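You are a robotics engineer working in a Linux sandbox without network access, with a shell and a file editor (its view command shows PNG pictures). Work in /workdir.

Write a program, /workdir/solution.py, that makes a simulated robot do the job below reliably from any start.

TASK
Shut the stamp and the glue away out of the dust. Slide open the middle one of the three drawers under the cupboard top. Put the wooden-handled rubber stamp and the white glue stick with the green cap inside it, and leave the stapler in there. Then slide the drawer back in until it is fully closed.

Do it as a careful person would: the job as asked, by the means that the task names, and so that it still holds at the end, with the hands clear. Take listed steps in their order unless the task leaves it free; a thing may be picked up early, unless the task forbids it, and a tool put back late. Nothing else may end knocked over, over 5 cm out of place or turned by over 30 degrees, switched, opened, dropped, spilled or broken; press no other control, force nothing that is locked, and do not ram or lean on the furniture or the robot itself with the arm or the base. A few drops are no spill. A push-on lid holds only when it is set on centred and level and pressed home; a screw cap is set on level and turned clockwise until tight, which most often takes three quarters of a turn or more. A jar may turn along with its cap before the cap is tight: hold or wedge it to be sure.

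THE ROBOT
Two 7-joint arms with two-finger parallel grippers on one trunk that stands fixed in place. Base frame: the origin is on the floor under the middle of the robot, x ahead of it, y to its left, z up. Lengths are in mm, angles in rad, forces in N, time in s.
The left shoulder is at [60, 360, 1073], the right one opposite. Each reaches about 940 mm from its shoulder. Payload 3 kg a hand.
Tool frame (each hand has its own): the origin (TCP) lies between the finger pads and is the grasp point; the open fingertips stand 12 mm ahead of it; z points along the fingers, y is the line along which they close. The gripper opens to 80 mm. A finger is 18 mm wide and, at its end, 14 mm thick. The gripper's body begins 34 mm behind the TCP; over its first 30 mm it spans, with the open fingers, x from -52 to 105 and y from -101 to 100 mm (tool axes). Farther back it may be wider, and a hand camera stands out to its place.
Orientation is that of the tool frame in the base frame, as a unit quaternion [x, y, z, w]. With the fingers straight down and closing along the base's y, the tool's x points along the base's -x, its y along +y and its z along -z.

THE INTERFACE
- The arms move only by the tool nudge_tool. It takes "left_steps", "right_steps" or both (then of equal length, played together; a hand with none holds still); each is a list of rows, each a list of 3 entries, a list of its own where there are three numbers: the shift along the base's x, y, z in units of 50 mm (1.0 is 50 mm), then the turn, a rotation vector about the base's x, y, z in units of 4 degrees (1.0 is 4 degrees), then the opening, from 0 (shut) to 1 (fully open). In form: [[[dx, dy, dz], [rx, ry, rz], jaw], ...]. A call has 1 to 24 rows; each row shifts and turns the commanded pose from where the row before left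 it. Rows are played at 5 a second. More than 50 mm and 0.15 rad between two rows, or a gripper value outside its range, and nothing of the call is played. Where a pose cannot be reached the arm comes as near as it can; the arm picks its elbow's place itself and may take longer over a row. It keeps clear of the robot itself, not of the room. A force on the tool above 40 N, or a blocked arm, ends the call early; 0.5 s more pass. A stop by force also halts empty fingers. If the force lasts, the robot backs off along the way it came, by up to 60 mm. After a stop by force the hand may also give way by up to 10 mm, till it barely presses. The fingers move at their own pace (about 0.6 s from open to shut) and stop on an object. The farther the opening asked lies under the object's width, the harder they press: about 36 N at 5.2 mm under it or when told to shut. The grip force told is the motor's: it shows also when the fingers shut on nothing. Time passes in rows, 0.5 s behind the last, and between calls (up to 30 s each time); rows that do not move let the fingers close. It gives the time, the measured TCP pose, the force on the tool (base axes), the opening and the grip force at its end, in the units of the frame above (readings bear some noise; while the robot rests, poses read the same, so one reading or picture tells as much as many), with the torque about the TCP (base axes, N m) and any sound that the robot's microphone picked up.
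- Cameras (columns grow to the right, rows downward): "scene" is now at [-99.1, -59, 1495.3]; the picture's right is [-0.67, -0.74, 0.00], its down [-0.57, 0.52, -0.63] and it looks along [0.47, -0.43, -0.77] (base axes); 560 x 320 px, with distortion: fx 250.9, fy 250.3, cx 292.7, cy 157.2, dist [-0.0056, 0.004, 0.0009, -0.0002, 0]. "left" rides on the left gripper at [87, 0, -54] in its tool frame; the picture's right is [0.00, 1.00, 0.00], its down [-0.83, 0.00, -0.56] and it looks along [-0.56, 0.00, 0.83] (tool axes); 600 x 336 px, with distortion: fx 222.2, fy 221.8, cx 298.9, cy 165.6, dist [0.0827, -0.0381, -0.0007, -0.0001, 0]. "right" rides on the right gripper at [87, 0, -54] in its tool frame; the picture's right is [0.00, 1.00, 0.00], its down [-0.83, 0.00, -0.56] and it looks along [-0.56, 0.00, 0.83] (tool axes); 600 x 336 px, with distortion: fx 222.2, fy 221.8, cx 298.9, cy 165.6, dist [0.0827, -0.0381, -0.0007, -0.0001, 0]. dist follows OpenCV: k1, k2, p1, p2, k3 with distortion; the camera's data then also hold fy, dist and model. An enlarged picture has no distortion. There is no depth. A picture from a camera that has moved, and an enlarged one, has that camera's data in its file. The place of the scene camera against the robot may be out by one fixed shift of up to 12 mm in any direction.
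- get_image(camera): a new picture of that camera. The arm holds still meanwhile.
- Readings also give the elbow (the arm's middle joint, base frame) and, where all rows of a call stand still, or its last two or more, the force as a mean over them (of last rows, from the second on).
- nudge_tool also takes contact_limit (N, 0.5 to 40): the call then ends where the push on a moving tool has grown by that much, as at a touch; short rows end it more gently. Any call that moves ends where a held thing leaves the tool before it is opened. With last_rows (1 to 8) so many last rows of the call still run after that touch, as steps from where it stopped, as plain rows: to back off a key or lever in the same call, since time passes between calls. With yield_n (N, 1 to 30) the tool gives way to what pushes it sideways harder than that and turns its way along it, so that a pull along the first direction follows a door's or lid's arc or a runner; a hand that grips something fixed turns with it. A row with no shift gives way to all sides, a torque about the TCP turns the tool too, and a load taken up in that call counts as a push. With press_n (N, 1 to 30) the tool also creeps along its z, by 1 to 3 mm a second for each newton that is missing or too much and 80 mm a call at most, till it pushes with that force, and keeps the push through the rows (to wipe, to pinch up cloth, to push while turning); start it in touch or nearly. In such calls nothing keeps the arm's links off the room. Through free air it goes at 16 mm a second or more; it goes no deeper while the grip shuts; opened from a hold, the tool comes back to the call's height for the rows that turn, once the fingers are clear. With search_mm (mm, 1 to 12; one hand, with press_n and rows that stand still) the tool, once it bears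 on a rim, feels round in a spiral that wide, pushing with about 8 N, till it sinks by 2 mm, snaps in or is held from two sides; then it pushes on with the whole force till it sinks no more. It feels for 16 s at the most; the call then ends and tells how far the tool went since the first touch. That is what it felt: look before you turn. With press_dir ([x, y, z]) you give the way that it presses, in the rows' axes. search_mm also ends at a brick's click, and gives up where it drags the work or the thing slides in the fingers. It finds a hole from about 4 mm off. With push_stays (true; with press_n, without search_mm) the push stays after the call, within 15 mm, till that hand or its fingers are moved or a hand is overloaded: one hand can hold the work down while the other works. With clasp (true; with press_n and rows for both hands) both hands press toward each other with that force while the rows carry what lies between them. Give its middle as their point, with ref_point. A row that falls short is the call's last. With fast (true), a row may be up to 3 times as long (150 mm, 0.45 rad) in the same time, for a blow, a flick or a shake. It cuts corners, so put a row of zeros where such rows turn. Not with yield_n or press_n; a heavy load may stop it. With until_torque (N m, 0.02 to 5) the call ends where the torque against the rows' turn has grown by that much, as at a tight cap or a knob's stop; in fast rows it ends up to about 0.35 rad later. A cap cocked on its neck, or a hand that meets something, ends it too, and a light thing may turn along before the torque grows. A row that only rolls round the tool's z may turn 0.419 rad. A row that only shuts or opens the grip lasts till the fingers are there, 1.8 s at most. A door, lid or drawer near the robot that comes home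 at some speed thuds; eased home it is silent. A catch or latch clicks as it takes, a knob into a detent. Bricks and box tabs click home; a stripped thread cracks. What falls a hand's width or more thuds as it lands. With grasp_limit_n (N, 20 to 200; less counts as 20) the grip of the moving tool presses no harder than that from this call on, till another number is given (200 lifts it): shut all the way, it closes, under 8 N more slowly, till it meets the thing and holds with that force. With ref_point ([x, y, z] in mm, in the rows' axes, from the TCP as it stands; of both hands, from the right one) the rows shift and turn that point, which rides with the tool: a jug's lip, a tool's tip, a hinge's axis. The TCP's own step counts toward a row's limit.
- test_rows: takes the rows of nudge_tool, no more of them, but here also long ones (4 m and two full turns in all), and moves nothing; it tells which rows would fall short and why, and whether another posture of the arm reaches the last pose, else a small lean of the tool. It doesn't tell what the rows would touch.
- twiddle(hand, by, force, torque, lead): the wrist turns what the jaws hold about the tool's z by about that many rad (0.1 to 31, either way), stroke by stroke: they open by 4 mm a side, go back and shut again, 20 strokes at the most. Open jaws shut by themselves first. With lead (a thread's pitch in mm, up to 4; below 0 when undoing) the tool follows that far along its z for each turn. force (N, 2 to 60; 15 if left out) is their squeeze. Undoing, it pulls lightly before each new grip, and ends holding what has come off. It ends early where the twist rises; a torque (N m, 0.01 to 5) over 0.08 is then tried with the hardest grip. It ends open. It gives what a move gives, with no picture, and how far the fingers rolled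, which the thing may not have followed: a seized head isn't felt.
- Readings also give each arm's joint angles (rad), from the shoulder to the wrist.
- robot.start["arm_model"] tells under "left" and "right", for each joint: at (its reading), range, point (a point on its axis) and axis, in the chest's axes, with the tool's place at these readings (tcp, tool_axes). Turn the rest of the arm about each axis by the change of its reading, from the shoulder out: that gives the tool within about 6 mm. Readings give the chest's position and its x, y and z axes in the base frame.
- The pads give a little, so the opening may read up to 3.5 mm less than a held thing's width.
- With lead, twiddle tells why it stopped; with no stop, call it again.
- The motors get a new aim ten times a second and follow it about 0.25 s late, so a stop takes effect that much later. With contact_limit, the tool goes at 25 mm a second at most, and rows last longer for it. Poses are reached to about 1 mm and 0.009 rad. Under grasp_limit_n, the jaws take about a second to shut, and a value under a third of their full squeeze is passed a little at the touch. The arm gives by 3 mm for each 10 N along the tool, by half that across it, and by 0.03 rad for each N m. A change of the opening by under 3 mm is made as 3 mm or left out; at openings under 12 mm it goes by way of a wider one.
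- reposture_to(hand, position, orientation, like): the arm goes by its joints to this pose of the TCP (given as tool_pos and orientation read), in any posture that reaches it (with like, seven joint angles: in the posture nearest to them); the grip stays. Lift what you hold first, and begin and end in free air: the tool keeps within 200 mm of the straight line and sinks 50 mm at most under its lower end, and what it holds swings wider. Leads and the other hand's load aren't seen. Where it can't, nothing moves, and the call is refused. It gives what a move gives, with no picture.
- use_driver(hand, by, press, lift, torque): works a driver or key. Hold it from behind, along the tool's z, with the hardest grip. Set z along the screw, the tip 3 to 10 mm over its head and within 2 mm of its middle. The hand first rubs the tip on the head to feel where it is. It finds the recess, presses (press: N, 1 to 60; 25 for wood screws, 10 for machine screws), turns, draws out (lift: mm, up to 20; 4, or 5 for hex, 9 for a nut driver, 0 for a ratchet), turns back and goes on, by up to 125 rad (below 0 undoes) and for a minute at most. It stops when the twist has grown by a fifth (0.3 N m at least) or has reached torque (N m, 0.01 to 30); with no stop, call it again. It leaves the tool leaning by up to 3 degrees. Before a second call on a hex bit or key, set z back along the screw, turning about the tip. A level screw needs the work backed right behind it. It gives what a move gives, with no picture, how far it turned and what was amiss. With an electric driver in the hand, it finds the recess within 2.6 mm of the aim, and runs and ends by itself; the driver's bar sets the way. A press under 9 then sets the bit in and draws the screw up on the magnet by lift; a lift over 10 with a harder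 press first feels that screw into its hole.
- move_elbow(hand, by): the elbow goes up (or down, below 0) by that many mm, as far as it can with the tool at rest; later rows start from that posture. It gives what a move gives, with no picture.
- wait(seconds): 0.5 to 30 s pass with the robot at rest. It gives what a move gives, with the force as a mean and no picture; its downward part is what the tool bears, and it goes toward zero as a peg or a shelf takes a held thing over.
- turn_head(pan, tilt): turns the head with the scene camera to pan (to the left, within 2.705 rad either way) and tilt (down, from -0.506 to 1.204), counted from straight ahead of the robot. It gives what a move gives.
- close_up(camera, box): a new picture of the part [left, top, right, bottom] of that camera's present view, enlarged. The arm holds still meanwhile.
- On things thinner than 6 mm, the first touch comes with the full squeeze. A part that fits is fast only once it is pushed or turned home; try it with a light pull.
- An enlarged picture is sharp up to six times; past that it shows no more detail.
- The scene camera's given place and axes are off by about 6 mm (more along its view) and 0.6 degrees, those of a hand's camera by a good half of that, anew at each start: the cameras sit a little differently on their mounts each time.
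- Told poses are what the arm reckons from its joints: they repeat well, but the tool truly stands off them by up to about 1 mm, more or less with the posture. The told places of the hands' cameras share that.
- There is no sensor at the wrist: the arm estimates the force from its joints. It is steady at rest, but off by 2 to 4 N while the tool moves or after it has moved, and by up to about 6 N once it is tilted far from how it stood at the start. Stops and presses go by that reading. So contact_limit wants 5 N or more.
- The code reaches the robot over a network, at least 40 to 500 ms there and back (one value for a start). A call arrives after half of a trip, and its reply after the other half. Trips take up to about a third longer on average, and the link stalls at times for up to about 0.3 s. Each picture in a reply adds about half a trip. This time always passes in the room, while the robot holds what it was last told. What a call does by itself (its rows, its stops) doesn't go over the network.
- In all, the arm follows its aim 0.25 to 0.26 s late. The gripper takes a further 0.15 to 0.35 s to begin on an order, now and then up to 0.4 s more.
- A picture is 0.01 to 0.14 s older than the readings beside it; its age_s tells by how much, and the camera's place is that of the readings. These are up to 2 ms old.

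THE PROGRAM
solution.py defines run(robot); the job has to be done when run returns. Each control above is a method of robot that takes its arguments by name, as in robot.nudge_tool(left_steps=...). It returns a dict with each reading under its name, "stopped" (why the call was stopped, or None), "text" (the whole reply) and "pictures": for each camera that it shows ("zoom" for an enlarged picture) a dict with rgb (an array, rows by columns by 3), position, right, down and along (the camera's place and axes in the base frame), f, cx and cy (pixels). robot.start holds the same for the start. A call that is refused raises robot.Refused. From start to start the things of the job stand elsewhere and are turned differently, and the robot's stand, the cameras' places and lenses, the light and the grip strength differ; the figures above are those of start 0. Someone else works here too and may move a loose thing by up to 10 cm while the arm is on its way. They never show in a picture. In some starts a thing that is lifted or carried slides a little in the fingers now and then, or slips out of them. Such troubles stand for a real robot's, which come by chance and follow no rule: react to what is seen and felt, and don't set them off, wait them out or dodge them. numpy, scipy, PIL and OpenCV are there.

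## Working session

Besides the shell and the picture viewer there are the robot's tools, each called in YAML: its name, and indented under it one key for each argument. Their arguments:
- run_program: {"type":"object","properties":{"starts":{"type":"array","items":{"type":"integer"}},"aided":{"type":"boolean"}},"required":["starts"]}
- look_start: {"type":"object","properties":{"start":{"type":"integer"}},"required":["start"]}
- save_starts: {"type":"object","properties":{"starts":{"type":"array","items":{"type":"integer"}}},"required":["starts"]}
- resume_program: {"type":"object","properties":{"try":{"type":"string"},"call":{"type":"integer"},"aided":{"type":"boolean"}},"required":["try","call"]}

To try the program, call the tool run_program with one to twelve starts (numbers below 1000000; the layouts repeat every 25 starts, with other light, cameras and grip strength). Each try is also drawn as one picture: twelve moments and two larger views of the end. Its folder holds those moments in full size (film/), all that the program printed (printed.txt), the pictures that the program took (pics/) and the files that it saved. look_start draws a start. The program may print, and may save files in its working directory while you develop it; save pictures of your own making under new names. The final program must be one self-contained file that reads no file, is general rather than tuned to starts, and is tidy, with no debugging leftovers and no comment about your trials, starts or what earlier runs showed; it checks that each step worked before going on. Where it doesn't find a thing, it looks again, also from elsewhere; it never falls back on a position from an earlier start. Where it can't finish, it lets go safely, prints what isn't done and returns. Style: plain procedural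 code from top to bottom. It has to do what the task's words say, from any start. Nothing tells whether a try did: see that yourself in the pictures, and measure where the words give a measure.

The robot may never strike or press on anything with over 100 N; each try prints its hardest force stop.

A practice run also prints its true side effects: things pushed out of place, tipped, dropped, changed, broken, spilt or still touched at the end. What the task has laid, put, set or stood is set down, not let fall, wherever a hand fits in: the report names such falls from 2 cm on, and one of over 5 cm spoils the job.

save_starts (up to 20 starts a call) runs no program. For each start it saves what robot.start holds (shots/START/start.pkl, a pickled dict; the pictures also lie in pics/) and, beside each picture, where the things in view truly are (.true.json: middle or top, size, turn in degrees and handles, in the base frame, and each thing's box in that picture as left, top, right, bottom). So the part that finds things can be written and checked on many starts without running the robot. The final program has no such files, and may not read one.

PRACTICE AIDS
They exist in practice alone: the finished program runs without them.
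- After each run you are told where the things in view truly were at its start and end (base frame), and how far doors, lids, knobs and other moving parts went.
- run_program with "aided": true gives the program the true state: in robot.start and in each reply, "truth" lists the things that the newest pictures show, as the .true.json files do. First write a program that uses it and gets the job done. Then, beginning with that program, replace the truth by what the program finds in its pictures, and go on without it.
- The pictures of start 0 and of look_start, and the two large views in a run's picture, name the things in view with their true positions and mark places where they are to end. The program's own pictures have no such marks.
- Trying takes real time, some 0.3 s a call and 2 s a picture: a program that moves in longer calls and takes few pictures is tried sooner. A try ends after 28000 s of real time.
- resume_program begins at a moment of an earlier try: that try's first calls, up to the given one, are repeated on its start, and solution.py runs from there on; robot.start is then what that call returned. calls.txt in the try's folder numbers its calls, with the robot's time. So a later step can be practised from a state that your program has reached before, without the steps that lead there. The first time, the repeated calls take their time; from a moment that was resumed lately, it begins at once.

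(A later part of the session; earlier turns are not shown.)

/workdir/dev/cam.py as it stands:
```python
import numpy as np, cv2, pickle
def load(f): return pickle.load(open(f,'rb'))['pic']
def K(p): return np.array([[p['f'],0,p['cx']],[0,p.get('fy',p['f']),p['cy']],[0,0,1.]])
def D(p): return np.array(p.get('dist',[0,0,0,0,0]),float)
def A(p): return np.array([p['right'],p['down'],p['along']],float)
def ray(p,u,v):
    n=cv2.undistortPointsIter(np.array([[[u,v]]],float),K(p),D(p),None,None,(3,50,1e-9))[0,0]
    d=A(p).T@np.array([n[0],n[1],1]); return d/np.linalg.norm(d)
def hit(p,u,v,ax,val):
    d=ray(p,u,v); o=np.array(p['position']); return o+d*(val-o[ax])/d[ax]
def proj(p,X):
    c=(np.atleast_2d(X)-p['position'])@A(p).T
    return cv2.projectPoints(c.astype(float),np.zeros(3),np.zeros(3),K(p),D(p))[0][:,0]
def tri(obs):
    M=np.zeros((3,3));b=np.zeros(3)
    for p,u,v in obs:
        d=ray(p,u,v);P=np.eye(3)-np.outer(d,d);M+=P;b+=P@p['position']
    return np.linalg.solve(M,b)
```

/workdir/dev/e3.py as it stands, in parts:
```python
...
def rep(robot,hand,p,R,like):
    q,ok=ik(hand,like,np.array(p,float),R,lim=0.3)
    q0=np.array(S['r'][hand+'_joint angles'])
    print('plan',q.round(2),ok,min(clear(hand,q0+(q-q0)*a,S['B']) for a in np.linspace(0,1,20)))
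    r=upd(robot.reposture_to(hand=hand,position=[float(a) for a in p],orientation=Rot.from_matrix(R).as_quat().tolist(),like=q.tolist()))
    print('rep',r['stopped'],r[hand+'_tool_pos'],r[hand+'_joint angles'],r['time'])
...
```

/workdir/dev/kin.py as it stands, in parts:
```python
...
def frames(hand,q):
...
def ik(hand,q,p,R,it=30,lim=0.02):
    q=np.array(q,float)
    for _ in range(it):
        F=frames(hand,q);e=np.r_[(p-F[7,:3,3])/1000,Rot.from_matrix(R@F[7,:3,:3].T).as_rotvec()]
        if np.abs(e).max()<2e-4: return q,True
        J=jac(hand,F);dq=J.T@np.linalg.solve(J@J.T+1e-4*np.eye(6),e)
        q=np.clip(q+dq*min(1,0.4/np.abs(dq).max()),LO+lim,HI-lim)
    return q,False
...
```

View /workdir/dev/a.png

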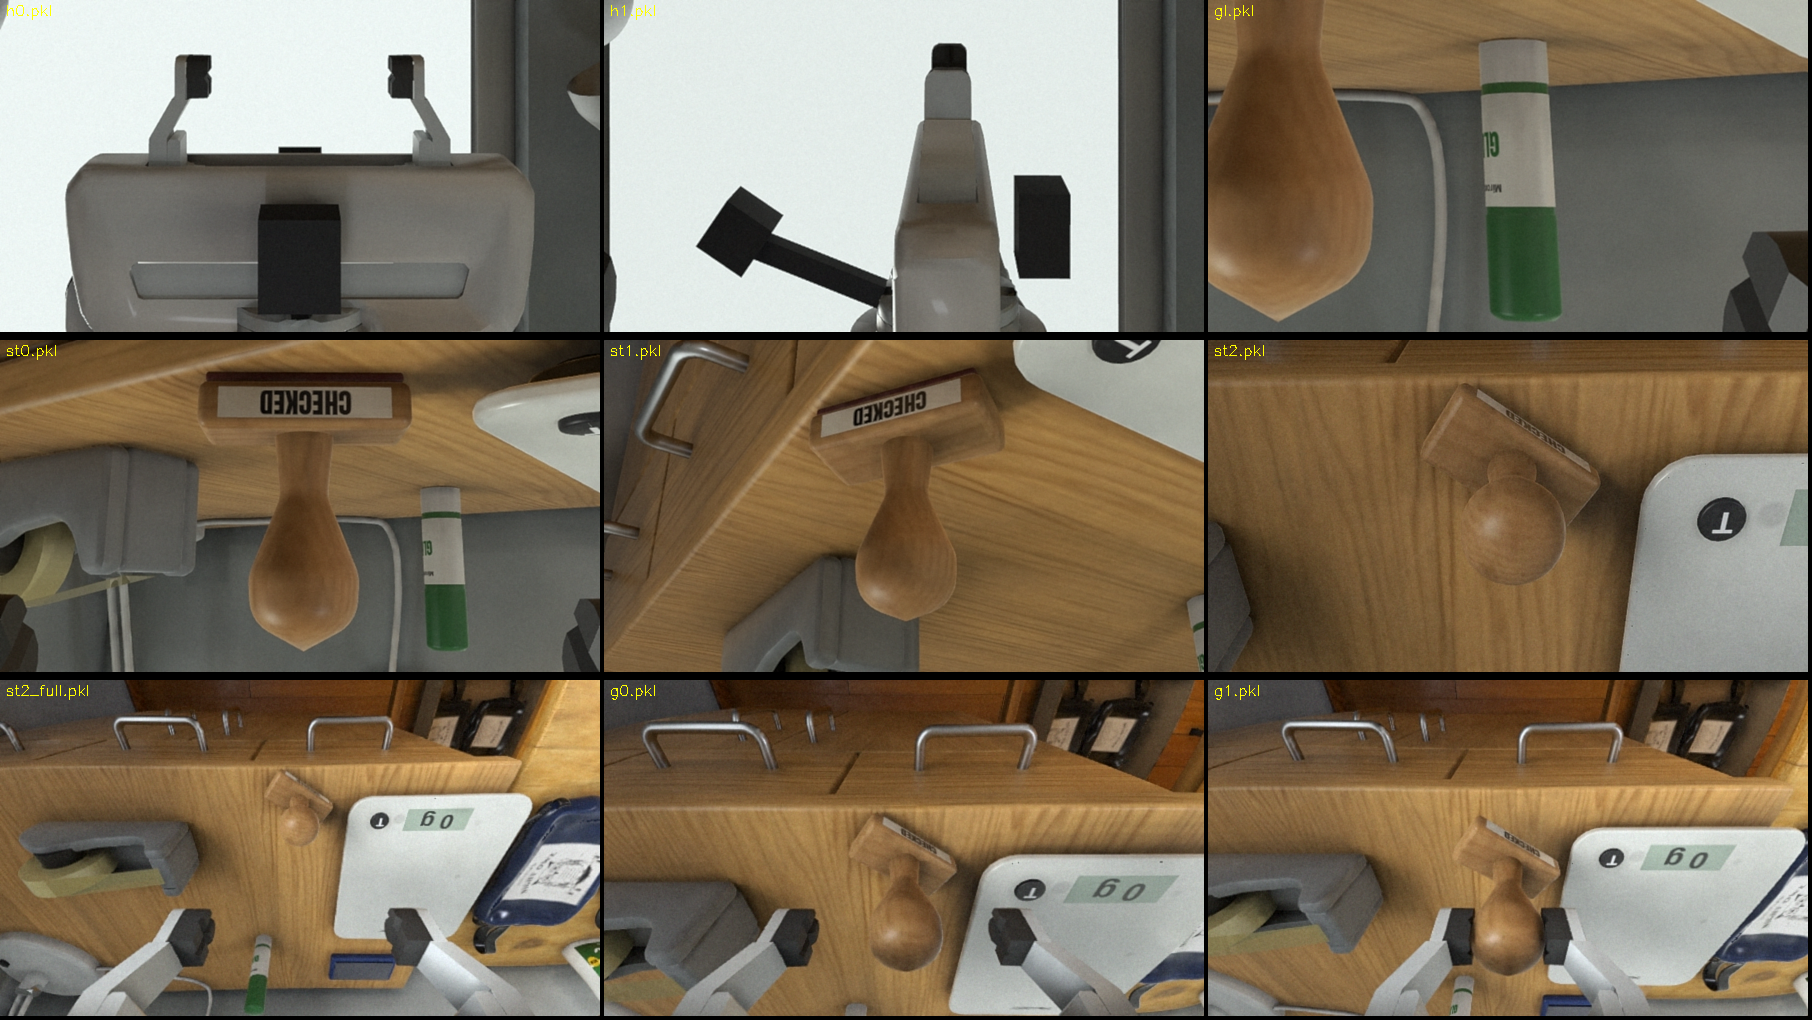

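```bash
cd /workdir; cat > /tmp/m4.py <<'E'
import sys; sys.path.insert(0,'/workdir/dev')
from cam import *
from kin import *
np.set_printoptions(precision=1,suppress=True,linewidth=200)
d='runs/007_start9/'
P={n:load(d+n+'.pkl') for n in 'h0 h1 gl st0'.split()}
def a(n,x,y):
    off={'h0':(0,0),'h1':(604,0),'gl':(1208,0),'st0':(0,340)}[n]
    return P[n],x-off[0],y-off[1]
def prof(n,c,x1,x2,y):
    p=P[n];r1=ray(*a(n,x1,y));r2=ray(*a(n,x2,y));m=(r1+r2)/np.linalg.norm(r1+r2)
    t=np.linalg.norm(c-p['position'][:2])/np.linalg.norm(m[:2]);return round((p['position']+m*t)[2]-800,1),round(t*np.linalg.norm(r1-r2)/2,1)
print(P['st0']['position'])
for q in [(275,331,440),(279,328,475),(272,335,505),(260,347,540),(251,356,570),(249,358,592),(256,351,615),(275,332,635),(302,305,650)]: print('stamp',prof('st0',np.array([585,-27]),*q))
for y in (373,381,387,418,426): print('block',prof('st0',np.array([585,-27])+16*np.array([-.82,.57]),300,310,y))
for q in [(1479,1547,42),(1481,1549,83),(1482,1549,94),(1485,1555,207),(1490,1561,312),(1500,1550,320)]: print('glue',prof('gl',np.array([825,-84]),*q))
T=np.array([380.7,-148.8,1100.3])
for q in [(176,57),(211,57),(211,97),(150,142),(150,160),(95,155),(67,190),(533,190),(505,155),(388,57),(424,57),(450,142),(80,325)]: print('h0',q,hit(*a('h0',*q),1,-148.8)-T)
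T=np.array([379.4,-150.6,1099.8])
for q in [(741,187),(697,246),(782,215),(744,276),(775,235),(890,282),(1014,176),(1070,190),(1070,278),(917,121),(980,121),(895,260),(1003,260),(932,45),(966,45)]: print('h1',q,hit(*a('h1',*q),1,-150.6)-T,hit(*a('h1',*q),1,-150.6+90)-T)
# posture prediction
import re
np.set_printoptions(precision=2)
for f in ['runs/007_start9/printed.txt','runs/005_start15/printed.txt','runs/004_start15/printed.txt']:
  last={}
  for l in open(f):
    m=re.match(r'move (\w+) .* ang (\S+) .* q \[(.*)\] t',l)
    if l.startswith('rep'): last={}
    if not m: continue
    h=m[1];q=np.array(eval(m[3]))
    if h in last and float(m[2])<2:
        q0=last[h];A0=frames(h,q0)[7];A1=frames(h,q)[7];w=Rot.from_matrix(A1[:3,:3]@A0[:3,:3].T).as_rotvec();qq=q0
        if np.abs(q-q0).max()>0.3:
            for s in np.linspace(0,1,30): qq,_=ik(h,qq,A0[:3,3]+s*(A1[:3,3]-A0[:3,3]),Rot.from_rotvec(w*s).as_matrix()@A0[:3,:3])
            print(h,q0,q,'err',qq-q,'elbow',np.linalg.norm(frames(h,qq)[3,:3,3]-frames(h,q)[3,:3,3]).round())
    last[h]=q
E
python3 /tmp/m4.py
```

```text
[415.7  86.9 860.9]
stamp (np.float64(18.0), np.float64(8.6))
stamp (np.float64(28.8), np.float64(7.4))
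stamp (np.float64(37.8), np.float64(9.4))
stamp (np.float64(48.1), np.float64(12.8))
stamp (np.float64(56.7), np.float64(15.3))
stamp (np.float64(62.9), np.float64(15.7))
stamp (np.float64(69.2), np.float64(13.6))
stamp (np.float64(74.6), np.float64(8.1))
stamp (np.float64(78.7), np.float64(0.4))
block (np.float64(1.4), np.float64(1.5))
block (np.float64(3.8), np.float64(1.5))
block (np.float64(5.6), np.float64(1.5))
block (np.float64(14.9), np.float64(1.4))
block (np.float64(17.2), np.float64(1.4))
glue (np.float64(1.1), np.float64(12.5))
glue (np.float64(16.2), np.float64(12.3))
glue (np.float64(20.3), np.float64(12.1))
glue (np.float64(60.5), np.float64(12.3))
glue (np.float64(96.0), np.float64(12.2))
glue (np.float64(98.7), np.float64(8.6))
h0 (176, 57) [-56.9   0.  -11.2]
h0 (211, 57) [-41.3  -0.  -11.2]
h0 (211, 97) [-41.3  -0.    6.6]
h0 (150, 142) [-68.5  -0.   26.7]
h0 (150, 160) [-68.5  -0.   34.7]
h0 (95, 155) [-93.   -0.   32.5]
h0 (67, 190) [-105.5   -0.    48.1]
h0 (533, 190) [102.3  -0.   48. ]
h0 (505, 155) [89.8 -0.  32.4]
h0 (388, 57) [ 37.6  -0.  -11.3]
h0 (424, 57) [ 53.6  -0.  -11.3]
h0 (450, 142) [65.3 -0.  26.6]
h0 (80, 325) [-99.7  -0.  108.4]
h1 (741, 187) [-92.6  -0.   47.8] [-70.7  90.   23.4]
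h1 (697, 246) [-112.3   -0.    74.2] [-85.8  90.   43.7]
h1 (782, 215) [-74.3   0.   60.3] [-56.7  90.   33. ]
h1 (744, 276) [-91.2  -0.   87.7] [-69.7  90.   53.9]
h1 (775, 235) [-77.4  -0.   69.3] [-59.1  90.   39.9]
h1 (890, 282) [-25.9  -0.   90.3] [-19.7  90.   56. ]
h1 (1014, 176) [29.6 -0.  42.8] [22.8 90.  19.6]
h1 (1070, 190) [54.7 -0.  49.1] [42.  90.  24.4]
h1 (1070, 278) [54.7 -0.  88.5] [42.1 90.  54.6]
h1 (917, 121) [-13.9  -0.   18.2] [-10.4  90.    0.7]
h1 (980, 121) [14.3 -0.  18.2] [11.2 90.   0.7]
h1 (895, 260) [-23.7  -0.   80.5] [-17.9  90.   48.4]
h1 (1003, 260) [24.7 -0.  80.4] [19.1 90.  48.4]
h1 (932, 45) [ -7.2  -0.  -15.8] [ -5.3  90.  -25.3]
h1 (966, 45) [  8.1  -0.  -15.8] [  6.3  90.  -25.3]
right [ 0.17 -0.57  0.24  2.54  0.14  1.17  0.32] [ 0.54 -0.54  0.04  2.52  0.02  1.16 -1.01] err [-0. -0.  0.  0.  0. -0.  0.] elbow 0.0
left [ 0.29 -0.74 -0.09  2.66 -0.06  1.22  0.25] [ 1.26 -1.03 -0.98  2.89  0.15  0.51 -1.29] err [-0.    0.    0.   -0.    0.01  0.   -0.01] elbow 2.0
right [ 0.54 -0.54  0.04  2.52  0.02  1.16 -1.01] [ 0.23 -0.56  0.31  2.52  0.18  1.17  0.42] err [-0. -0.  0. -0.  0.  0. -0.] elbow 0.0
left [ 1.26 -1.03 -0.98  2.89  0.15  0.51 -1.29] [ 0.29 -0.74 -0.09  2.66 -0.06  1.22  0.24] err [-0.  0.  0.  0.  0. -0. -0.] elbow 0.0
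left [ 0.29 -0.74 -0.09  2.66 -0.06  1.22  0.24] [ 0.38 -0.02  0.21  2.56 -0.36 -0.    0.36] err [ 0.02 -0.   -0.02 -0.   -0.    0.    0.  ] elbow 0.0
left [ 0.38 -0.02  0.21  2.56 -0.36 -0.    0.36] [-0.26  0.45  0.79  2.27 -2.34  0.23  2.06] err [-0.  0.  0.  0.  0.  0. -0.] elbow 0.0
left [-0.26  0.45  0.79  2.27 -2.34  0.23  2.06] [ 0.57  0.38 -0.26  1.95 -2.28 -0.56  1.8 ] err [-0.01 -0.    0.02 -0.   -0.01  0.    0.01] elbow 1.0
right [ 0.11 -0.74  0.06  2.66  0.05  1.21  0.13] [ 0.2  -0.1   0.36  2.37  0.04  0.87  0.54] err [ 0.  0. -0.  0. -0. -0.  0.] elbow 0.0
right [ 0.2  -0.1   0.36  2.37  0.04  0.87  0.54] [ 0.25  0.36  0.34  1.91 -0.15  0.9   0.67] err [ 0. -0. -0.  0.  0. -0. -0.] elbow 0.0
right [ 0.26  0.32  0.33  1.88 -0.12  0.96  0.64] [ 0.05  0.41  0.22  1.7  -0.1   1.04  0.3 ] err [-0.01  0.    0.01  0.   -0.    0.    0.  ] elbow 1.0
right [ 0.05  0.41  0.22  1.7  -0.1   1.04  0.3 ] [ 0.26  0.4  -0.01  1.7   0.    1.04  1.82] err [-0.01 -0.    0.01 -0.   -0.01  0.    0.  ] elbow 1.0
right [ 0.26  0.4  -0.01  1.7   0.    1.04  1.82] [ 0.27 -0.1   0.01  2.71 -0.    0.53  1.85] err [ 0. -0. -0.  0. -0.  0.  0.] elbow 0.0
right [-1.3  -1.72  1.34  2.52  1.5   1.82  2.07] [-0.76 -1.08  0.56  2.42  0.5   1.71 -0.4 ] err [-0.23 -0.14  0.07 -0.02  0.12  0.12 -0.17] elbow 77.0
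right [ 0.6   0.73  0.18  2.58 -1.97  1.42 -1.6 ] [ 0.58  0.35  0.21  2.78 -1.89  1.32 -1.78] err [-0.01  0.    0.01  0.   -0.    0.   -0.  ] elbow 1.0
right [ 0.58  0.35  0.21  2.78 -1.89  1.32 -1.78] [ 0.5  -0.25  0.16  2.92 -1.81  1.05 -2.19] err [ 0.01  0.   -0.01  0.   -0.    0.   -0.  ] elbow 1.0
right [ 0.23  0.14  0.03  2.56 -0.01  0.44  0.27] [ 0.39  0.43  0.08  2.09 -0.05  0.63  0.51] err [ 0. -0. -0.  0.  0. -0. -0.] elbow 0.0
right [ 0.39  0.43  0.08  2.09 -0.05  0.63  0.51] [0.19 0.2  0.03 2.29 0.   0.65 0.21] err [ 0. -0. -0.  0.  0. -0. -0.] elbow 0.0
right [0.19 0.2  0.03 2.29 0.   0.65 0.21] [-0.06  0.09  0.29  2.45 -0.04  0.6  -2.71] err [ 0. -0. -0. -0.  0. -0. -0.] elbow 0.0
right [ 0.16 -0.65  0.27  2.58  0.17  1.19  0.31] [ 0.52 -0.53  0.06  2.51  0.03  1.16 -1.01] err [-0. -0.  0.  0.  0.  0. -0.] elbow 0.0
left [ 0.36 -0.69 -0.02  2.63 -0.02  1.2   0.35] [ 1.41 -1.04 -1.14  2.93  0.16  0.34 -1.38] err [-0.    0.    0.01 -0.    0.02  0.   -0.01] elbow 2.0
right [ 0.52 -0.53  0.06  2.51  0.03  1.16 -1.01] [ 0.37 -0.55  0.19  2.52  0.1   1.16 -0.29] err [-0. -0.  0.  0.  0.  0. -0.] elbow 0.0
right [ 0.37 -0.55  0.19  2.52  0.1   1.16 -0.29] [ 0.22 -0.56  0.32  2.52  0.19  1.18  0.41] err [-0. -0.  0. -0.  0.  0. -0.] elbow 0.0
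right [ 0.21 -0.57  0.33  2.52  0.19  1.16  0.42] [ 0.83 -0.55 -0.22  2.52 -0.13  1.15 -2.44] err [ 0. -0. -0. -0. -0.  0.  0.] elbow 0.0
```

```bash
mkdir -p /workdir/src; cd /workdir; cat > src/10_model.py <<'E'
"""Open the middle drawer, put the rubber stamp and the glue stick into it, and shut it.

Lengths are in mm. A tool pose is (x, y, z, yaw, roll, tilt) with the angles in degrees: all zero
is fingers down, closing along y; tilt leans the hand about the line along which the fingers close.
"""
import cv2
import numpy as np
from scipy import ndimage, optimize
from scipy.spatial.transform import Rotation

# The cupboard. x and y count from the middle of the shut middle drawer's handle, z from the floor.
HANDLE_Z = 705
HANDLE_HALF = 48
DRAWER_PITCH = 231
TOP_Z = 800
TOP_X = (26, 458)
TOP_HALF = 364
PANEL_X = (32, 50)
PANEL_Z = 771
WALL_Z = 747
INSIDE_X = 60
INSIDE_HALF = 102
FLOOR_Z = 649
OPEN_BY = 278

# The two things: height, width between the fingers, and the height at which they are gripped.
HEIGHT = {"stamp": 78, "glue": 97}
WIDTH = {"stamp": 30, "glue": 24}
GRIP_Z = {"stamp": 63, "glue": 77}

# The right arm (the left one is its mirror image): link lengths, joint ranges, resting postures.
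LINKS = [(0, 333, 0), (0, 0, -1), (0, 316, 1), (82.5, 0, 1), (-82.5, 384, -1), (0, 0, 1), (88, 0, 1)]
JOINT_SIGN = np.array([1, 1, 1, -1, 1, -1, 1])
JOINT_ZERO = np.array([0, 0, 0, 0, 0, np.pi, np.pi / 4])
JOINT_LOW = np.array([-2.862, -1.728, -2.862, 0.55, -2.862, -0.576, -3.648])
JOINT_HIGH = np.array([2.862, 1.728, 2.862, 3.037, 2.862, 3.124, 2.077])
ARM_BASE = np.array([60, -360, 740])
MIRROR = {"right": np.array([1, 1, 1, 1, 1, 1]), "left": np.array([1, -1, 1, -1, -1, 1])}
HOME = {"right": np.array([440.0, -220, 1060, 0, 0, 0]), "left": np.array([420.0, 140, 1060, 0, 0, 0])}
PARK = {"right": np.array([380.0, -400, 1260, 0, 0, 0]), "left": np.array([340.0, 400, 1150, 0, 0, 0])}
FINGERS_DOWN = np.diag([-1.0, 1.0, -1.0])

# Balls that cover an arm: link (7 is the tool frame), centre in that link's frame, radius.
BALLS = np.array(
    [(0, 0, 0, -170, 65), (0, 0, -20, -90, 65), (0, 0, -55, 0, 70), (1, 0, 0, 55, 70),
     (1, 0, -90, 10, 70), (1, 0, -170, 0, 68), (2, 10, 5, -80, 68), (2, 82, 45, 0, 70),
     (3, 0, 0, 45, 70), (3, -75, 80, 5, 68), (4, 0, 0, -230, 66), (4, 0, 25, -180, 62),
     (4, 0, 65, -125, 48), (4, 0, 83, -65, 48), (4, 0, 80, 0, 58), (4, 0, 30, 0, 58),
     (5, 0, 0, 0, 58), (5, 45, 15, 5, 58), (5, 88, 35, 0, 55), (5, 88, -10, 0, 54),
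     (6, 0, 0, 70, 50), (6, 50, 50, 80, 32)]
    + [(7, 0, y, -49, 16) for y in range(-88, 89, 11)]
    + [(7, 0, y, -72, 23) for y in range(-80, 81, 20)]
    + [(7, 0, y, -92, 28) for y in range(-75, 76, 30)]
    + [(7, -41, 0, -55, 17), (7, -41, 0, -76, 17), (7, 92, 0, -66, 23), (7, 58, 0, -78, 14)], float)
BALL_LINK = BALLS[:, 0].astype(int)
NEAR = 60.0
MIN_GAP = 4.0


class GiveUp(Exception):
    """The job cannot be carried on."""


# ---------------------------------------------------------------- arm model and clearance

def tool_axes(poses):
    """The tool's axes, as columns, for an array of poses."""
    poses = np.asarray(poses, float)
    angles = poses[..., 3:].reshape(-1, 3) * [1, 1, -1]
    axes = Rotation.from_euler("ZXY", angles, degrees=True).as_matrix() @ FINGERS_DOWN
    return axes.reshape(poses.shape[:-1] + (3, 3))


def shifted(poses, x=0.0, y=0.0, z=0.0, back=0.0):
    """The poses moved along the base's axes, and drawn back along the fingers."""
    poses = np.array(poses, float)
    poses[..., :3] += np.array([x, y, z]) - back * tool_axes(poses)[..., 2]
    return poses


def link_frames(joints):
    """The frames of the right arm's seven links and of its tool, for an array of postures."""
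    angles = joints * JOINT_SIGN + JOINT_ZERO
    frame = np.eye(4)
    frame[:3, 3] = ARM_BASE
    frames = []
    for i, (offset, length, twist) in enumerate(LINKS):
        bend = np.array([[1, 0, 0, offset], [0, twist == 0, -twist, -length * twist],
                         [0, twist, twist == 0, length * (twist == 0)], [0, 0, 0, 1]], float)
        spin = np.zeros(angles.shape[:-1] + (4, 4))
        spin[..., 0, 0] = spin[..., 1, 1] = np.cos(angles[..., i])
        spin[..., 1, 0] = np.sin(angles[..., i])
        spin[..., 0, 1] = -spin[..., 1, 0]
        spin[..., 2, 2] = spin[..., 3, 3] = 1
        frame = frame @ bend @ spin
        frames.append(frame)
    s = np.sqrt(0.5)
    frames.append(frame @ np.array([[-s, -s, 0, 0], [s, -s, 0, 0], [0, 0, 1, 207], [0, 0, 0, 1]]))
    return np.stack(frames, -3)


def steps_between(start, end, mm, degrees):
    """Poses on the straight way from start to end (without start), at most so far apart."""
    change = end - start
    count = max(np.linalg.norm(change[..., :3], axis=-1).max() / mm,
                np.linalg.norm(change[..., 3:], axis=-1).max() / degrees, 1)
    count = int(np.ceil(count - 1e-6))
    return [start + change * (i + 1) / count for i in range(count)]


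def follow(hand, joints, poses):
    """Foresee the arm's postures along rows of poses: it takes the least joint motion.

    Returns the postures, and for each whether it is reached smoothly and off the joints' ends.
    """
    postures, reached = [], []
    for pose in poses:
        pose = pose * MIRROR[hand]
        axes, before = tool_axes(pose), joints
        for _ in range(3):
            frames = link_frames(joints)
            tool = frames[:, 7]
            turn = 0.5 * np.cross(tool[:, :3, :3], axes, axis=1).sum(2)
            error = np.hstack([(pose[:, :3] - tool[:, :3, 3]) / 1000, turn])
            hinges = frames[:, :7, :3, 2] * JOINT_SIGN[:, None]
            levers = (tool[:, None, :3, 3] - frames[:, :7, :3, 3]) / 1000
            jacobian = np.concatenate([np.cross(hinges, levers), hinges], 2)
            square = jacobian.transpose(0, 2, 1) @ jacobian + 1e-5 * np.eye(6)
            joints = joints + np.clip((jacobian @ np.linalg.solve(square, error[..., None]))[..., 0], -0.5, 0.5)
        room = np.minimum(joints - JOINT_LOW, JOINT_HIGH - joints).min(1)
        room_before = np.minimum(before - JOINT_LOW, JOINT_HIGH - before).min(1)
        postures.append(joints)
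        reached.append((np.abs(error).max(1) < 0.001) & (np.abs(joints - before).max(1) < 0.45)
                       & ((room > 0.15) | (room > room_before - 0.01)))
    return np.stack(postures, 1), np.stack(reached, 1)


def arm_balls(hand, postures):
    """Where the arm's balls are, in the base frame."""
    frames = link_frames(postures)[..., BALL_LINK, :3, :]
    centres = np.einsum("...ij,...j->...i", frames[..., :3], BALLS[:, 1:4]) + frames[..., 3]
    return centres * MIRROR[hand][:3]


def box(x, y, z):
    """A solid from three ranges: centre, half sizes, yaw and the radius added round its outline."""
    spans = np.array([x, y, z], float)
    return np.r_[spans.mean(1), np.abs(spans[:, 1] - spans[:, 0]) / 2, 0, 0]


def post(x, y, z, radius):
    """An upright cylinder as a solid."""
    return np.array([x, y, np.mean(z), 0, 0, (z[1] - z[0]) / 2, 0, radius], float)


def gaps(centres, radii, solids):
    """The least gap between balls (the last axis but one) and the solids, NEAR at the most."""
    points = centres.reshape(-1, 3).astype(np.float32)
    radii = np.broadcast_to(radii, centres.shape[:-1]).ravel()
    least = np.full(len(points), NEAR, np.float32)
    for solid in solids:
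        reach = np.hypot(solid[3], solid[4]) + solid[7] if solid[6] else solid[3] + solid[7]
        close = np.flatnonzero((np.abs(points[:, 2] - solid[2]) < solid[5] + radii + NEAR)
                               & (np.abs(points[:, 0] - solid[0]) < reach + radii + NEAR))
        x, y, z = (points[close] - solid[:3]).T
        c, s = np.cos(np.radians(solid[6])), np.sin(np.radians(solid[6]))
        across = np.hypot(np.maximum(np.abs(c * x + s * y) - solid[3], 0),
                          np.maximum(np.abs(c * y - s * x) - solid[4], 0)) - solid[7]
        gap = np.hypot(np.maximum(across, 0), np.maximum(np.abs(z) - solid[5], 0)) - radii[close]
        least[close] = np.minimum(least[close], gap)
    return least.reshape(centres.shape[:-1]).min(-1)


def finger_balls(opening):
    """Balls (x, y, z, radius) that cover both fingers, in the tool frame."""
    return np.array([(0, side * (opening / 2 + out), z, radius) for side in (-1, 1)
                     for out, z, radius in ((7, 4, 9), (8, -6, 9), (14, -18, 10), (18, -28, 10))], float)


def furniture(job):
    """The solids of the room that stand fixed about the cupboard."""
    solids = np.array([
        box(TOP_X, (-TOP_HALF, TOP_HALF), (778, TOP_Z)),
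        box((PANEL_X[0], TOP_X[1]), (-350, 350), (0, 778)),
        box((-5, 32), (-290, -172), (699, 711)),
        box((-5, 32), (172, 290), (699, 711)),
        box((478, 900), (-2000, 2000), (0, 3000)),
        box((-2000, 900), (-900, -428), (0, 3000)),
        box((-1200, 80), (-500, -385), (985, 1025)),
        box((-270, 480), (410, 2000), (0, 800)),
        box((435, 480), (-45, 35), (840, 1030)),
        post(345, -255, (TOP_Z, 830), 88),
        box((330, 405), (-275, -235), (830, 1100)),
        box((170, 400), (-275, -235), (1070, 1240)),
        post(130, -255, (1100, 1190), 82),
        post(155, -255, (1190, 1258), 50)])
    solids[:, :2] += job["handle"]
    return list(solids)


def drawer_solids(job, pulled):
    """The middle drawer's front, and its walls, when it is pulled out so far."""
    solids = np.array([
        box(PANEL_X, (-116, 116), (635, PANEL_Z)),
        box((PANEL_X[1], INSIDE_X), (-113, 113), (635, WALL_Z)),
        box((INSIDE_X, 410), (INSIDE_HALF, 113), (635, WALL_Z)),
        box((INSIDE_X, 410), (-113, -INSIDE_HALF), (635, WALL_Z))])
    solids[:, :2] += job["handle"] - [pulled, 0]
    return list(solids)


def robot_solids(job, hand):
    """What of the robot itself an arm has to keep clear of: platform, mast, feet, the other arm."""
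    other = "left" if hand == "right" else "right"
    solids = [box((-190, 163), (-497, 497), (0, 740)), post(-150, 0, (740, 1650), 70),
              box((-75, 135), (-440, -245), (740, 870)), box((-75, 135), (245, 440), (740, 870))]
    centres = arm_balls(other, np.array(job["state"][other + "_joint angles"]))
    keep = (BALL_LINK < 7) | (BALLS[:, 4] > 22)
    return solids + [post(x, y, (z - r, z + r), r + 15) for (x, y, z), r in zip(centres[keep], BALLS[keep, 4])]


def foresee(job, hand, ways, solids, opening, joints=None, load=None):
    """Try ways (way, waypoint, pose) on the model, starting in the present or the given postures.

    load holds for each way the balls of a carried thing in the tool frame. Returns the least gap
    at each step of each way (below zero from where the way fails), and the postures at the ends.
    """
    ways = np.asarray(ways, float)
    if joints is None:
        joints = np.tile(job["state"][hand + "_joint angles"], (len(ways), 1))
    poses = [pose for i in range(ways.shape[1] - 1) for pose in steps_between(ways[:, i], ways[:, i + 1], 20, 7)]
    postures, reached = follow(hand, joints, poses)
    poses = np.stack(poses, 1)
    centres = arm_balls(hand, postures)
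    moving, lower, outer = BALL_LINK > 1, BALL_LINK <= 1, BALLS[:, 4] * (BALL_LINK > 4) > 22
    gap = gaps(centres[:, :, moving], BALLS[moving, 4], solids + robot_solids(job, hand))
    spans = np.linalg.norm(centres[:, :, lower, None] - centres[:, :, None, outer], axis=-1)
    gap = np.minimum(gap, (spans - BALLS[lower, 4, None] - BALLS[outer, 4]).min((2, 3)))
    riding = np.tile(finger_balls(opening), (len(ways), 1, 1))
    if load is not None:
        riding = np.concatenate([riding, load], 1)
    centres = poses[:, :, None, :3] + riding[:, None, :, :3] @ tool_axes(poses).swapaxes(-1, -2)
    gap = np.minimum(gap, gaps(centres, riding[:, None, :, 3], solids))
    return np.where(np.logical_and.accumulate(reached, 1), gap, -NEAR), postures[:, -1]

E
cat > dev/t1.py <<'E'
import time
exec(open('/workdir/src/10_model.py').read())
np.set_printoptions(precision=2,suppress=True,linewidth=220)
def solve(hand,q,pose):
    q=np.array([q],float)
    return follow(hand,q,[np.array([pose],float)]*10)[0][0,-1]
q=np.array([0.528,0.3,0.2,2,0.3,0.9,0.1]);print(link_frames(q)[7][:3].ravel())
import sys; sys.path.insert(0,'dev'); import kin; print(kin.frames('right',q)[7][:3].ravel())
qL=solve('left',[0.2,-0.6,-0.1,2.5,0,1.2,0],PARK['left'])
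for seed in ([0.15,-0.4,0.2,2.5,0.1,1,0.3],[0.6,-0.4,-0.2,2.5,-0.1,1,0.4],[-0.3,-0.5,0.6,2.5,0.3,1,0.2]):
  qH=solve('right',seed,HOME['right']);print('home',qH,link_frames(qH)[3,:3,3])
  opts=[(yaw,roll,tilt) for yaw in (-90,90) for roll in (70,65) for tilt in (20,30,40)]
  print(opts)
  for hx,hy in [(500,-320),(529,-295),(529,-145),(579,-245),(629,-295),(679,-295),(679,-145),(710,-120)]:
    job={'handle':np.array([hx,hy],float),'state':{'right_joint angles':qH,'left_joint angles':qL}}
    G=np.array([[hx,hy,705,yaw,roll*np.sign(-yaw)*-1*-1 if 0 else roll*np.sign(yaw),tilt*-np.sign(yaw)] for yaw,roll,tilt in opts],float)
    pre=shifted(G,back=45);up=shifted(pre,x=-10,y=40,z=170)
    side=np.tile(HOME['right'],(len(G),1));side[:,3:]=G[:,3:]*[.7,0,1]
    t=time.time()
    g,q=foresee(job,'right',np.stack([np.tile(HOME['right'],(len(G),1)),side,up,pre,G],1),furniture(job),30)
    g2,q2=foresee(job,'right',np.stack([G,shifted(G,x=-280)],1),furniture(job),30,q)
    far=(np.minimum.accumulate(g2,1)>4).sum(1)*20
    print(hx,hy,g.min(1).round(),far,round(time.time()-t,2))
print(tool_axes(G)[:,:,2])
E
python3 dev/t1.py
```

```text
[ -0.9   -0.38  -0.21 480.64  -0.43   0.88   0.2   60.03   0.11   0.27  -0.96 953.39]
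[ -0.9   -0.38  -0.21 480.64  -0.43   0.88   0.2   60.03   0.11   0.27  -0.96 953.39]
home [ 0.15 -0.43  0.19  2.54  0.09  1.03  0.28] [   0.06 -353.17 1393.97]
[(-90, 70, 20), (-90, 70, 30), (-90, 70, 40), (-90, 65, 20), (-90, 65, 30), (-90, 65, 40), (90, 70, 20), (90, 70, 30), (90, 70, 40), (90, 65, 20), (90, 65, 30), (90, 65, 40)]
500 -320 [-55. -60. -60. -54. -60. -60. -55. -55. -55. -54. -55. -55.] [0 0 0 0 0 0 0 0 0 0 0 0] 0.05
529 -295 [-55. -60. -60. -54. -60. -60. -55. -55. -55. -54. -55. -55.] [0 0 0 0 0 0 0 0 0 0 0 0] 0.04
529 -145 [-60. -60. -60. -60. -60. -60. -60. -60. -60. -60. -60. -60.] [0 0 0 0 0 0 0 0 0 0 0 0] 0.04
579 -245 [-60. -60. -60. -60. -60. -60. -60. -60. -60. -60. -60. -60.] [0 0 0 0 0 0 0 0 0 0 0 0] 0.04
629 -295 [-60. -60. -60. -60. -60. -60. -60. -60. -60. -60. -60. -60.] [0 0 0 0 0 0 0 0 0 0 0 0] 0.05
679 -295 [-60. -60. -60. -60. -60. -60. -60. -60. -60. -60. -60. -60.] [0 0 0 0 0 0 0 0 0 0 0 0] 0.05
679 -145 [-60. -60. -60. -60. -60. -60. -60. -60. -60. -60. -60. -60.] [0 0 0 0 0 0 0 0 0 0 0 0] 0.05
710 -120 [-60. -60. -60. -60. -60. -60. -60. -60. -60. -60. -60. -60.] [0 0 0 0 0 0 0 0 0 0 0 0] 0.05
home [ 0.57 -0.43 -0.21  2.54 -0.1   1.03  0.44] [  19.78 -406.45 1393.76]
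[(-90, 70, 20), (-90, 70, 30), (-90, 70, 40), (-90, 65, 20), (-90, 65, 30), (-90, 65, 40), (90, 70, 20), (90, 70, 30), (90, 70, 40), (90, 65, 20), (90, 65, 30), (90, 65, 40)]
500 -320 [-55. -55. -60. -54. -55. -60. -55. -55. -55. -54. -55. -55.] [0 0 0 0 0 0 0 0 0 0 0 0] 0.04
529 -295 [-55. -55. -60. -54. -55. -60. -55. -55. -55. -54. -55. -55.] [0 0 0 0 0 0 0 0 0 0 0 0] 0.04
529 -145 [-60. -60. -60. -60. -60. -60. -60. -60. -60. -60. -60. -60.] [0 0 0 0 0 0 0 0 0 0 0 0] 0.04
579 -245 [-60. -60. -60. -60. -60. -60. -60. -60. -60. -60. -60. -60.] [0 0 0 0 0 0 0 0 0 0 0 0] 0.04
629 -295 [-60. -60. -60. -60. -60. -60. -60. -60. -60. -60. -60. -60.] [0 0 0 0 0 0 0 0 0 0 0 0] 0.04
679 -295 [-60. -60. -60. -60. -60. -60. -60. -60. -60. -60. -60. -60.] [0 0 0 0 0 0 0 0 0 0 0 0] 0.04
679 -145 [-60. -60. -60. -60. -60. -60. -60. -60. -60. -60. -60. -60.] [0 0 0 0 0 0 0 0 0 0 0 0] 0.05
710 -120 [-60. -60. -60. -60. -60. -60. -60. -60. -60. -60. -60. -60.] [0 0 0 0 0 0 0 0 0 0 0 0] 0.05
home [-0.26 -0.5   0.57  2.53  0.3   1.07  0.1 ] [ -17.26 -292.92 1383.15]
[(-90, 70, 20), (-90, 70, 30), (-90, 70, 40), (-90, 65, 20), (-90, 65, 30), (-90, 65, 40), (90, 70, 20), (90, 70, 30), (90, 70, 40), (90, 65, 20), (90, 65, 30), (90, 65, 40)]
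500 -320 [-55. -58. -58. -54. -57. -58. -55. -55. -55. -54. -55. -55.] [0 0 0 0 0 0 0 0 0 0 0 0] 0.04
529 -295 [-55. -58. -58. -54. -55. -58. -55. -55. -55. -54. -55. -55.] [0 0 0 0 0 0 0 0 0 0 0 0] 0.04
529 -145 [-60. -60. -60. -60. -60. -60. -60. -60. -60. -60. -60. -60.] [0 0 0 0 0 0 0 0 0 0 0 0] 0.04
579 -245 [-60. -60. -60. -60. -60. -60. -60. -60. -60. -60. -60. -60.] [0 0 0 0 0 0 0 0 0 0 0 0] 0.04
629 -295 [-60. -60. -60. -60. -60. -60. -60. -60. -60. -60. -60. -60.] [0 0 0 0 0 0 0 0 0 0 0 0] 0.04
679 -295 [-60. -60. -60. -60. -60. -60. -60. -60. -60. -60. -60. -60.] [0 0 0 0 0 0 0 0 0 0 0 0] 0.04
679 -145 [-60. -60. -60. -60. -60. -60. -60. -60. -60. -60. -60. -60.] [0 0 0 0 0 0 0 0 0 0 0 0] 0.05
710 -120 [-60. -60. -60. -60. -60. -60. -60. -60. -60. -60. -60. -60.] [0 0 0 0 0 0 0 0 0 0 0 0] 0.05
[[-0.88 -0.34 -0.32]
 [-0.81 -0.5  -0.3 ]
 [-0.72 -0.64 -0.26]
 [-0.85 -0.34 -0.4 ]
 [-0.78 -0.5  -0.37]
 [-0.69 -0.64 -0.32]
 [-0.88 -0.34 -0.32]
 [-0.81 -0.5  -0.3 ]
 [-0.72 -0.64 -0.26]
 [-0.85 -0.34 -0.4 ]
 [-0.78 -0.5  -0.37]
 [-0.69 -0.64 -0.32]]
```

```bash
cd /workdir; cat > dev/t1.py <<'E'
import time
exec(open('/workdir/src/10_model.py').read())
np.set_printoptions(precision=2,suppress=True,linewidth=220)
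def solve(hand,q,pose):
    q=np.array([q],float)
    return follow(hand,q,[np.array([pose],float)]*10)[0][0,-1]
qL=solve('left',[0.2,-0.6,-0.1,2.5,0,1.2,0],PARK['left'])
for seed in ([0.15,-0.4,0.2,2.5,0.1,1,0.3],[0.6,-0.4,-0.2,2.5,-0.1,1,0.4],[-0.3,-0.5,0.6,2.5,0.3,1,0.2]):
 qH=solve('right',seed,HOME['right']);print('home',qH,link_frames(qH)[3,:3,3])
 for mode in (0,1):
  opts=[(yaw,roll,tilt) for yaw in (-90,90) for roll in (70,65) for tilt in (20,30,40)]
  for hx,hy in [(500,-320),(529,-295),(529,-145),(579,-245),(679,-295),(679,-145),(710,-120)]:
    job={'handle':np.array([hx,hy],float),'state':{'right_joint angles':qH,'left_joint angles':qL}}
    G=np.array([[hx,hy,705,yaw,-roll*np.sign(yaw),tilt*-np.sign(yaw)] for yaw,roll,tilt in opts],float)
    pre=shifted(G,back=45);up=shifted(pre,x=-10,y=20,z=120)
    side=np.tile(HOME['right'],(len(G),1));side[:,3:]=G[:,3:]*[1,0,1];side[:,:3]=(hx-40,hy+40,960)
    if mode: side[:,3]*=0.5
    g,q=foresee(job,'right',np.stack([np.tile(HOME['right'],(len(G),1)),side,up,pre,G],1),furniture(job),30)
    g2,q2=foresee(job,'right',np.stack([G,shifted(G,x=-280)],1),furniture(job),30,q)
    far=(np.minimum.accumulate(g2,1)>4).sum(1)*20
    print(mode,hx,hy,g.min(1).round(),far,q[7])
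E
python3 dev/t1.py
```

```text
home [ 0.15 -0.43  0.19  2.54  0.09  1.03  0.28] [   0.06 -353.17 1393.97]
0 500 -320 [-60. -60. -60. -60. -60. -60. -60.  12.  13.  10.  11.   7.] [  0  80   0   0   0   0  80  80 100 100 120 120] [ 0.23  0.79  0.16  2.47 -2.25  1.42  1.41]
0 529 -295 [-60. -60. -60. -60. -60. -60.  12.  12.  13.  10.  11.   7.] [  0   0   0   0   0   0 100 120 140 120 140 140] [ 0.31  0.8   0.11  2.37 -2.19  1.35  1.36]
0 529 -145 [-60. -60. -60. -60. -60. -60.  12.  12.  13.  10.  11.   7.] [  0   0   0   0   0   0 100 120 140 140 140 140] [ 0.65  0.86  0.09  2.14 -1.84  1.3   1.23]
0 579 -245 [-60. -60. -60. -60. -60. -60.  12.  12.  13.  10.  11.   7.] [  0   0   0   0   0   0 160 160 180 200 200 200] [ 0.45  0.84  0.04  2.19 -2.08  1.24  1.27]
0 679 -295 [-60. -60. -60. -60. -60. -60.  12.  12.  13.  10.  11.   7.] [  0   0   0   0   0   0 260 260 280 280 280 280] [ 0.41  0.93 -0.12  1.94 -2.16  1.03  1.21]
0 679 -145 [-60. -60. -60. -60. -60. -60.  12.  12.  13.  10.  11.   7.] [  0   0   0   0   0   0 260 260 280 280 280 280] [ 0.65  1.02 -0.11  1.74 -1.83  1.05  1.03]
0 710 -120 [-60. -60. -60. -60. -60. -60.  12.  12.  13.  10.  11.   7.] [  0   0   0   0   0   0 280 280 280 280 280 280] [ 0.68  1.1  -0.16  1.58 -1.75  1.    0.94]
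1 500 -320 [-60. -60. -60. -60. -60. -60.  12.  12.  13.  10.  11.   7.] [  0   0   0   0   0   0  80  80 100 100 120 120] [ 0.31  0.78  0.1   2.46 -2.22  1.38  1.43]
1 529 -295 [-60. -60. -60. -60. -60. -60.  12.  12.  13.  10.  11.   7.] [  0   0   0   0   0   0 100 120 140 120 140 140] [ 0.38  0.79  0.06  2.37 -2.17  1.32  1.39]
1 529 -145 [-60. -60. -60. -60. -60. -60.  12.  12.  13.  10.  11.   7.] [  0   0   0   0   0   0 100 120 140 140 140 140] [ 0.69  0.86  0.06  2.14 -1.82  1.27  1.23]
1 579 -245 [-60. -60. -60. -60. -60. -60.  12.  12.  13.  10.  11.   7.] [  0   0   0   0   0   0 160 160 180 200 200 200] [ 0.5   0.84 -0.01  2.18 -2.06  1.21  1.29]
1 679 -295 [-60. -60. -60. -60. -60. -60.  12.  12.  13.  10.  11.   7.] [  0   0   0   0   0   0 260 260 280 280 280 280] [ 0.45  0.94 -0.15  1.94 -2.15  1.01  1.23]
1 679 -145 [-60. -60. -60. -60. -60. -60.  12.  12.  13.  10.  11.   7.] [  0   0   0   0   0   0 260 260 280 280 280 280] [ 0.67  1.02 -0.14  1.74 -1.82  1.03  1.03]
1 710 -120 [-60. -60. -60. -60. -60. -60.  12.  12. -60.  10.  11. -60.] [  0   0   0   0   0   0 280 280   0 280 280   0] [ 0.71  1.1  -0.19  1.58 -1.73  0.98  0.94]
home [ 0.57 -0.43 -0.21  2.54 -0.1   1.03  0.44] [  19.78 -406.45 1393.76]
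0 500 -320 [-60. -60. -60. -60. -60. -60.  12.  12.  13.  10.  11.   7.] [  0   0   0   0   0   0  80  80 100 100 120 120] [ 0.65  0.8  -0.18  2.44 -2.12  1.21  1.54]
0 529 -295 [-60. -60. -60. -60. -60. -60.  12.  12.  13.  10.  11.   7.] [  0   0   0   0   0   0 100 120 140 120 140 140] [ 0.71  0.82 -0.22  2.35 -2.06  1.13  1.48]
0 529 -145 [-60. -60. -60. -60. -60. -60.  12.  12.  13.  10.  11.   7.] [  0   0   0   0   0   0 100 120 140 140 140 140] [ 1.03  0.89 -0.27  2.13 -1.67  1.05  1.27]
0 579 -245 [-60. -60. -60. -60. -60. -60.  12.  12.  13.  10.  11.   7.] [  0   0   0   0   0   0 160 160 180 200 200 200] [ 0.85  0.89 -0.33  2.16 -1.93  0.99  1.37]
0 679 -295 [-60. -60. -60. -60. -60. -60. -60.  12.  13. -60.  11.   7.] [  0   0   0   0   0   0 260 260 280 280 280 280] [ 0.85  1.08 -0.57  1.9  -1.96  0.73  1.38]
0 679 -145 [-60. -60. -60. -60. -60. -60.  12.  12.  13.  10.  11.   7.] [  0   0   0   0   0   0 260 260 280 280 280 280] [ 1.07  1.16 -0.59  1.73 -1.5   0.71  1.06]
0 710 -120 [-60. -60. -60. -60. -60. -60.  12.  12.  13.  10.  11.   7.] [  0   0   0   0   0   0 280 280 280 280 280 280] [ 1.09  1.26 -0.66  1.58 -1.33  0.65  0.93]
1 500 -320 [-60. -60. -60. -60. -60. -60.  12.  12.  13.  10.  11.   7.] [  0   0   0   0   0   0  80  80 100 100 120 120] [ 0.72  0.81 -0.23  2.44 -2.1   1.17  1.56]
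1 529 -295 [-60. -60. -60. -60. -60. -60.  12.  12.  13.  10.  11.   7.] [  0   0   0   0   0   0 100 120 140 120 140 140] [ 0.79  0.83 -0.29  2.34 -2.04  1.09  1.5 ]
1 529 -145 [-60. -60. -60. -60. -60. -60.  12.  12.  13.  10.  11.   7.] [  0   0   0   0   0   0 100 120 140 140 140 140] [ 1.08  0.9  -0.32  2.13 -1.64  1.01  1.27]
1 579 -245 [-60. -60. -60. -60. -60. -60.  12.  12.  13.  10.  11.   7.] [  0   0   0   0   0   0 160 160 180 200 200 200] [ 0.92  0.91 -0.39  2.16 -1.9   0.94  1.39]
1 679 -295 [-60. -60. -60. -60. -60. -60.  12.  12.  13.  10.  11.   7.] [ 20   0   0   0   0   0 260 260 280 280 280 280] [ 0.9   1.11 -0.62  1.89 -1.94  0.68  1.4 ]
1 679 -145 [-60. -60. -60. -60. -60. -60.  12.  12.  13.  10.  11.   7.] [  0   0   0   0   0   0 260 260 280 280 280 280] [ 1.08  1.17 -0.6   1.73 -1.49  0.7   1.06]
1 710 -120 [-60. -60. -60. -60. -60. -60.  12.  12. -60.  10.  11. -60.] [  0   0   0   0   0   0 280 280   0 280 280   0] [ 1.09  1.26 -0.66  1.58 -1.33  0.65  0.93]
home [-0.26 -0.5   0.57  2.53  0.3   1.07  0.1 ] [ -17.26 -292.92 1383.15]
0 500 -320 [-60. -60. -60. -60. -60. -60. -60.  12.  13. -60.  11.   7.] [  0   0   0  20   0   0  80  80 100 100 120 120] [-0.17  0.87  0.46  2.5  -2.41  1.63  1.24]
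0 529 -295 [-60. -60. -60. -60. -60. -60. -60.  12.  13. -60.  11.   7.] [ 20   0   0  20   0   0 100 120 140 120 140 140] [-0.04  0.86  0.4   2.4  -2.33  1.54  1.24]
0 529 -145 [-60. -60. -60. -60. -60. -60.  12.  12.  13.  10.  11.   7.] [  0   0   0   0   0   0 100 120 140 140 140 140] [ 0.37  0.91  0.36  2.15 -1.97  1.48  1.17]
0 579 -245 [-60. -60. -60. -60. -60. -60.  12.  12.  13.  10.  11.   7.] [  0   0   0   0   0   0 160 160 180 200 200 200] [ 0.13  0.88  0.33  2.21 -2.21  1.42  1.17]
0 679 -295 [-60. -60. -60. -60. -60. -60.  12.  12.  13.  10.  11.   7.] [  0   0   0   0   0   0 260 260 280 280 280 280] [ 0.06  0.94  0.23  1.97 -2.32  1.23  1.08]
0 679 -145 [-60. -60. -60. -60. -60. -60.  12.  12.  13.  10.  11.   7.] [  0   0  40   0   0  20 260 260 280 280 280 280] [ 0.34  1.03  0.23  1.76 -2.04  1.26  0.96]
0 710 -120 [-60. -60. -60. -60. -60. -60.  12.  12.  13.  10.  11.   7.] [  0   0   0   0   0   0 280 280 280 280 280 280] [ 0.38  1.1   0.2   1.6  -1.99  1.22  0.88]
1 500 -320 [-60. -60. -60. -60. -60. -60.  12.  12.  13.  10.  11.   7.] [  0   0   0   0   0   0  80  80 100 100 120 120] [-0.05  0.84  0.37  2.49 -2.35  1.57  1.3 ]
1 529 -295 [-60. -60. -60. -60. -60. -60.  12.  12.  13.  10.  11.   7.] [  0   0   0   0   0   0 100 120 140 120 140 140] [ 0.04  0.84  0.34  2.39 -2.29  1.5   1.27]
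1 529 -145 [-60. -60. -60. -60. -60. -60.  12.  12.  13.  10.  11.   7.] [  0   0   0   0   0   0 100 120 140 140 140 140] [ 0.39  0.9   0.34  2.15 -1.96  1.47  1.18]
1 579 -245 [-60. -60. -60. -60. -60. -60.  12.  12.  13.  10.  11.   7.] [ 40   0   0   0   0   0 160 160 180 200 200 200] [ 0.17  0.87  0.29  2.21 -2.19  1.4   1.19]
1 679 -295 [-60. -60. -60. -60. -60. -60.  12.  12.  13.  10.  11.   7.] [  0   0  20   0   0   0 260 260 280 280 280 280] [ 0.09  0.94  0.2   1.97 -2.31  1.21  1.09]
1 679 -145 [-60. -60. -60. -60. -60. -60.  12.  12.  13.  10.  11.   7.] [  0   0  60   0   0  40 260 260 280 280 280 280] [ 0.36  1.03  0.2   1.75 -2.02  1.25  0.97]
1 710 -120 [-60. -60. -60. -60. -60. -60.  12.  12. -60.  10.  11. -60.] [  0   0   0   0   0   0 280 280   0 280 280   0] [ 0.42  1.1   0.16  1.59 -1.96  1.19  0.89]
```

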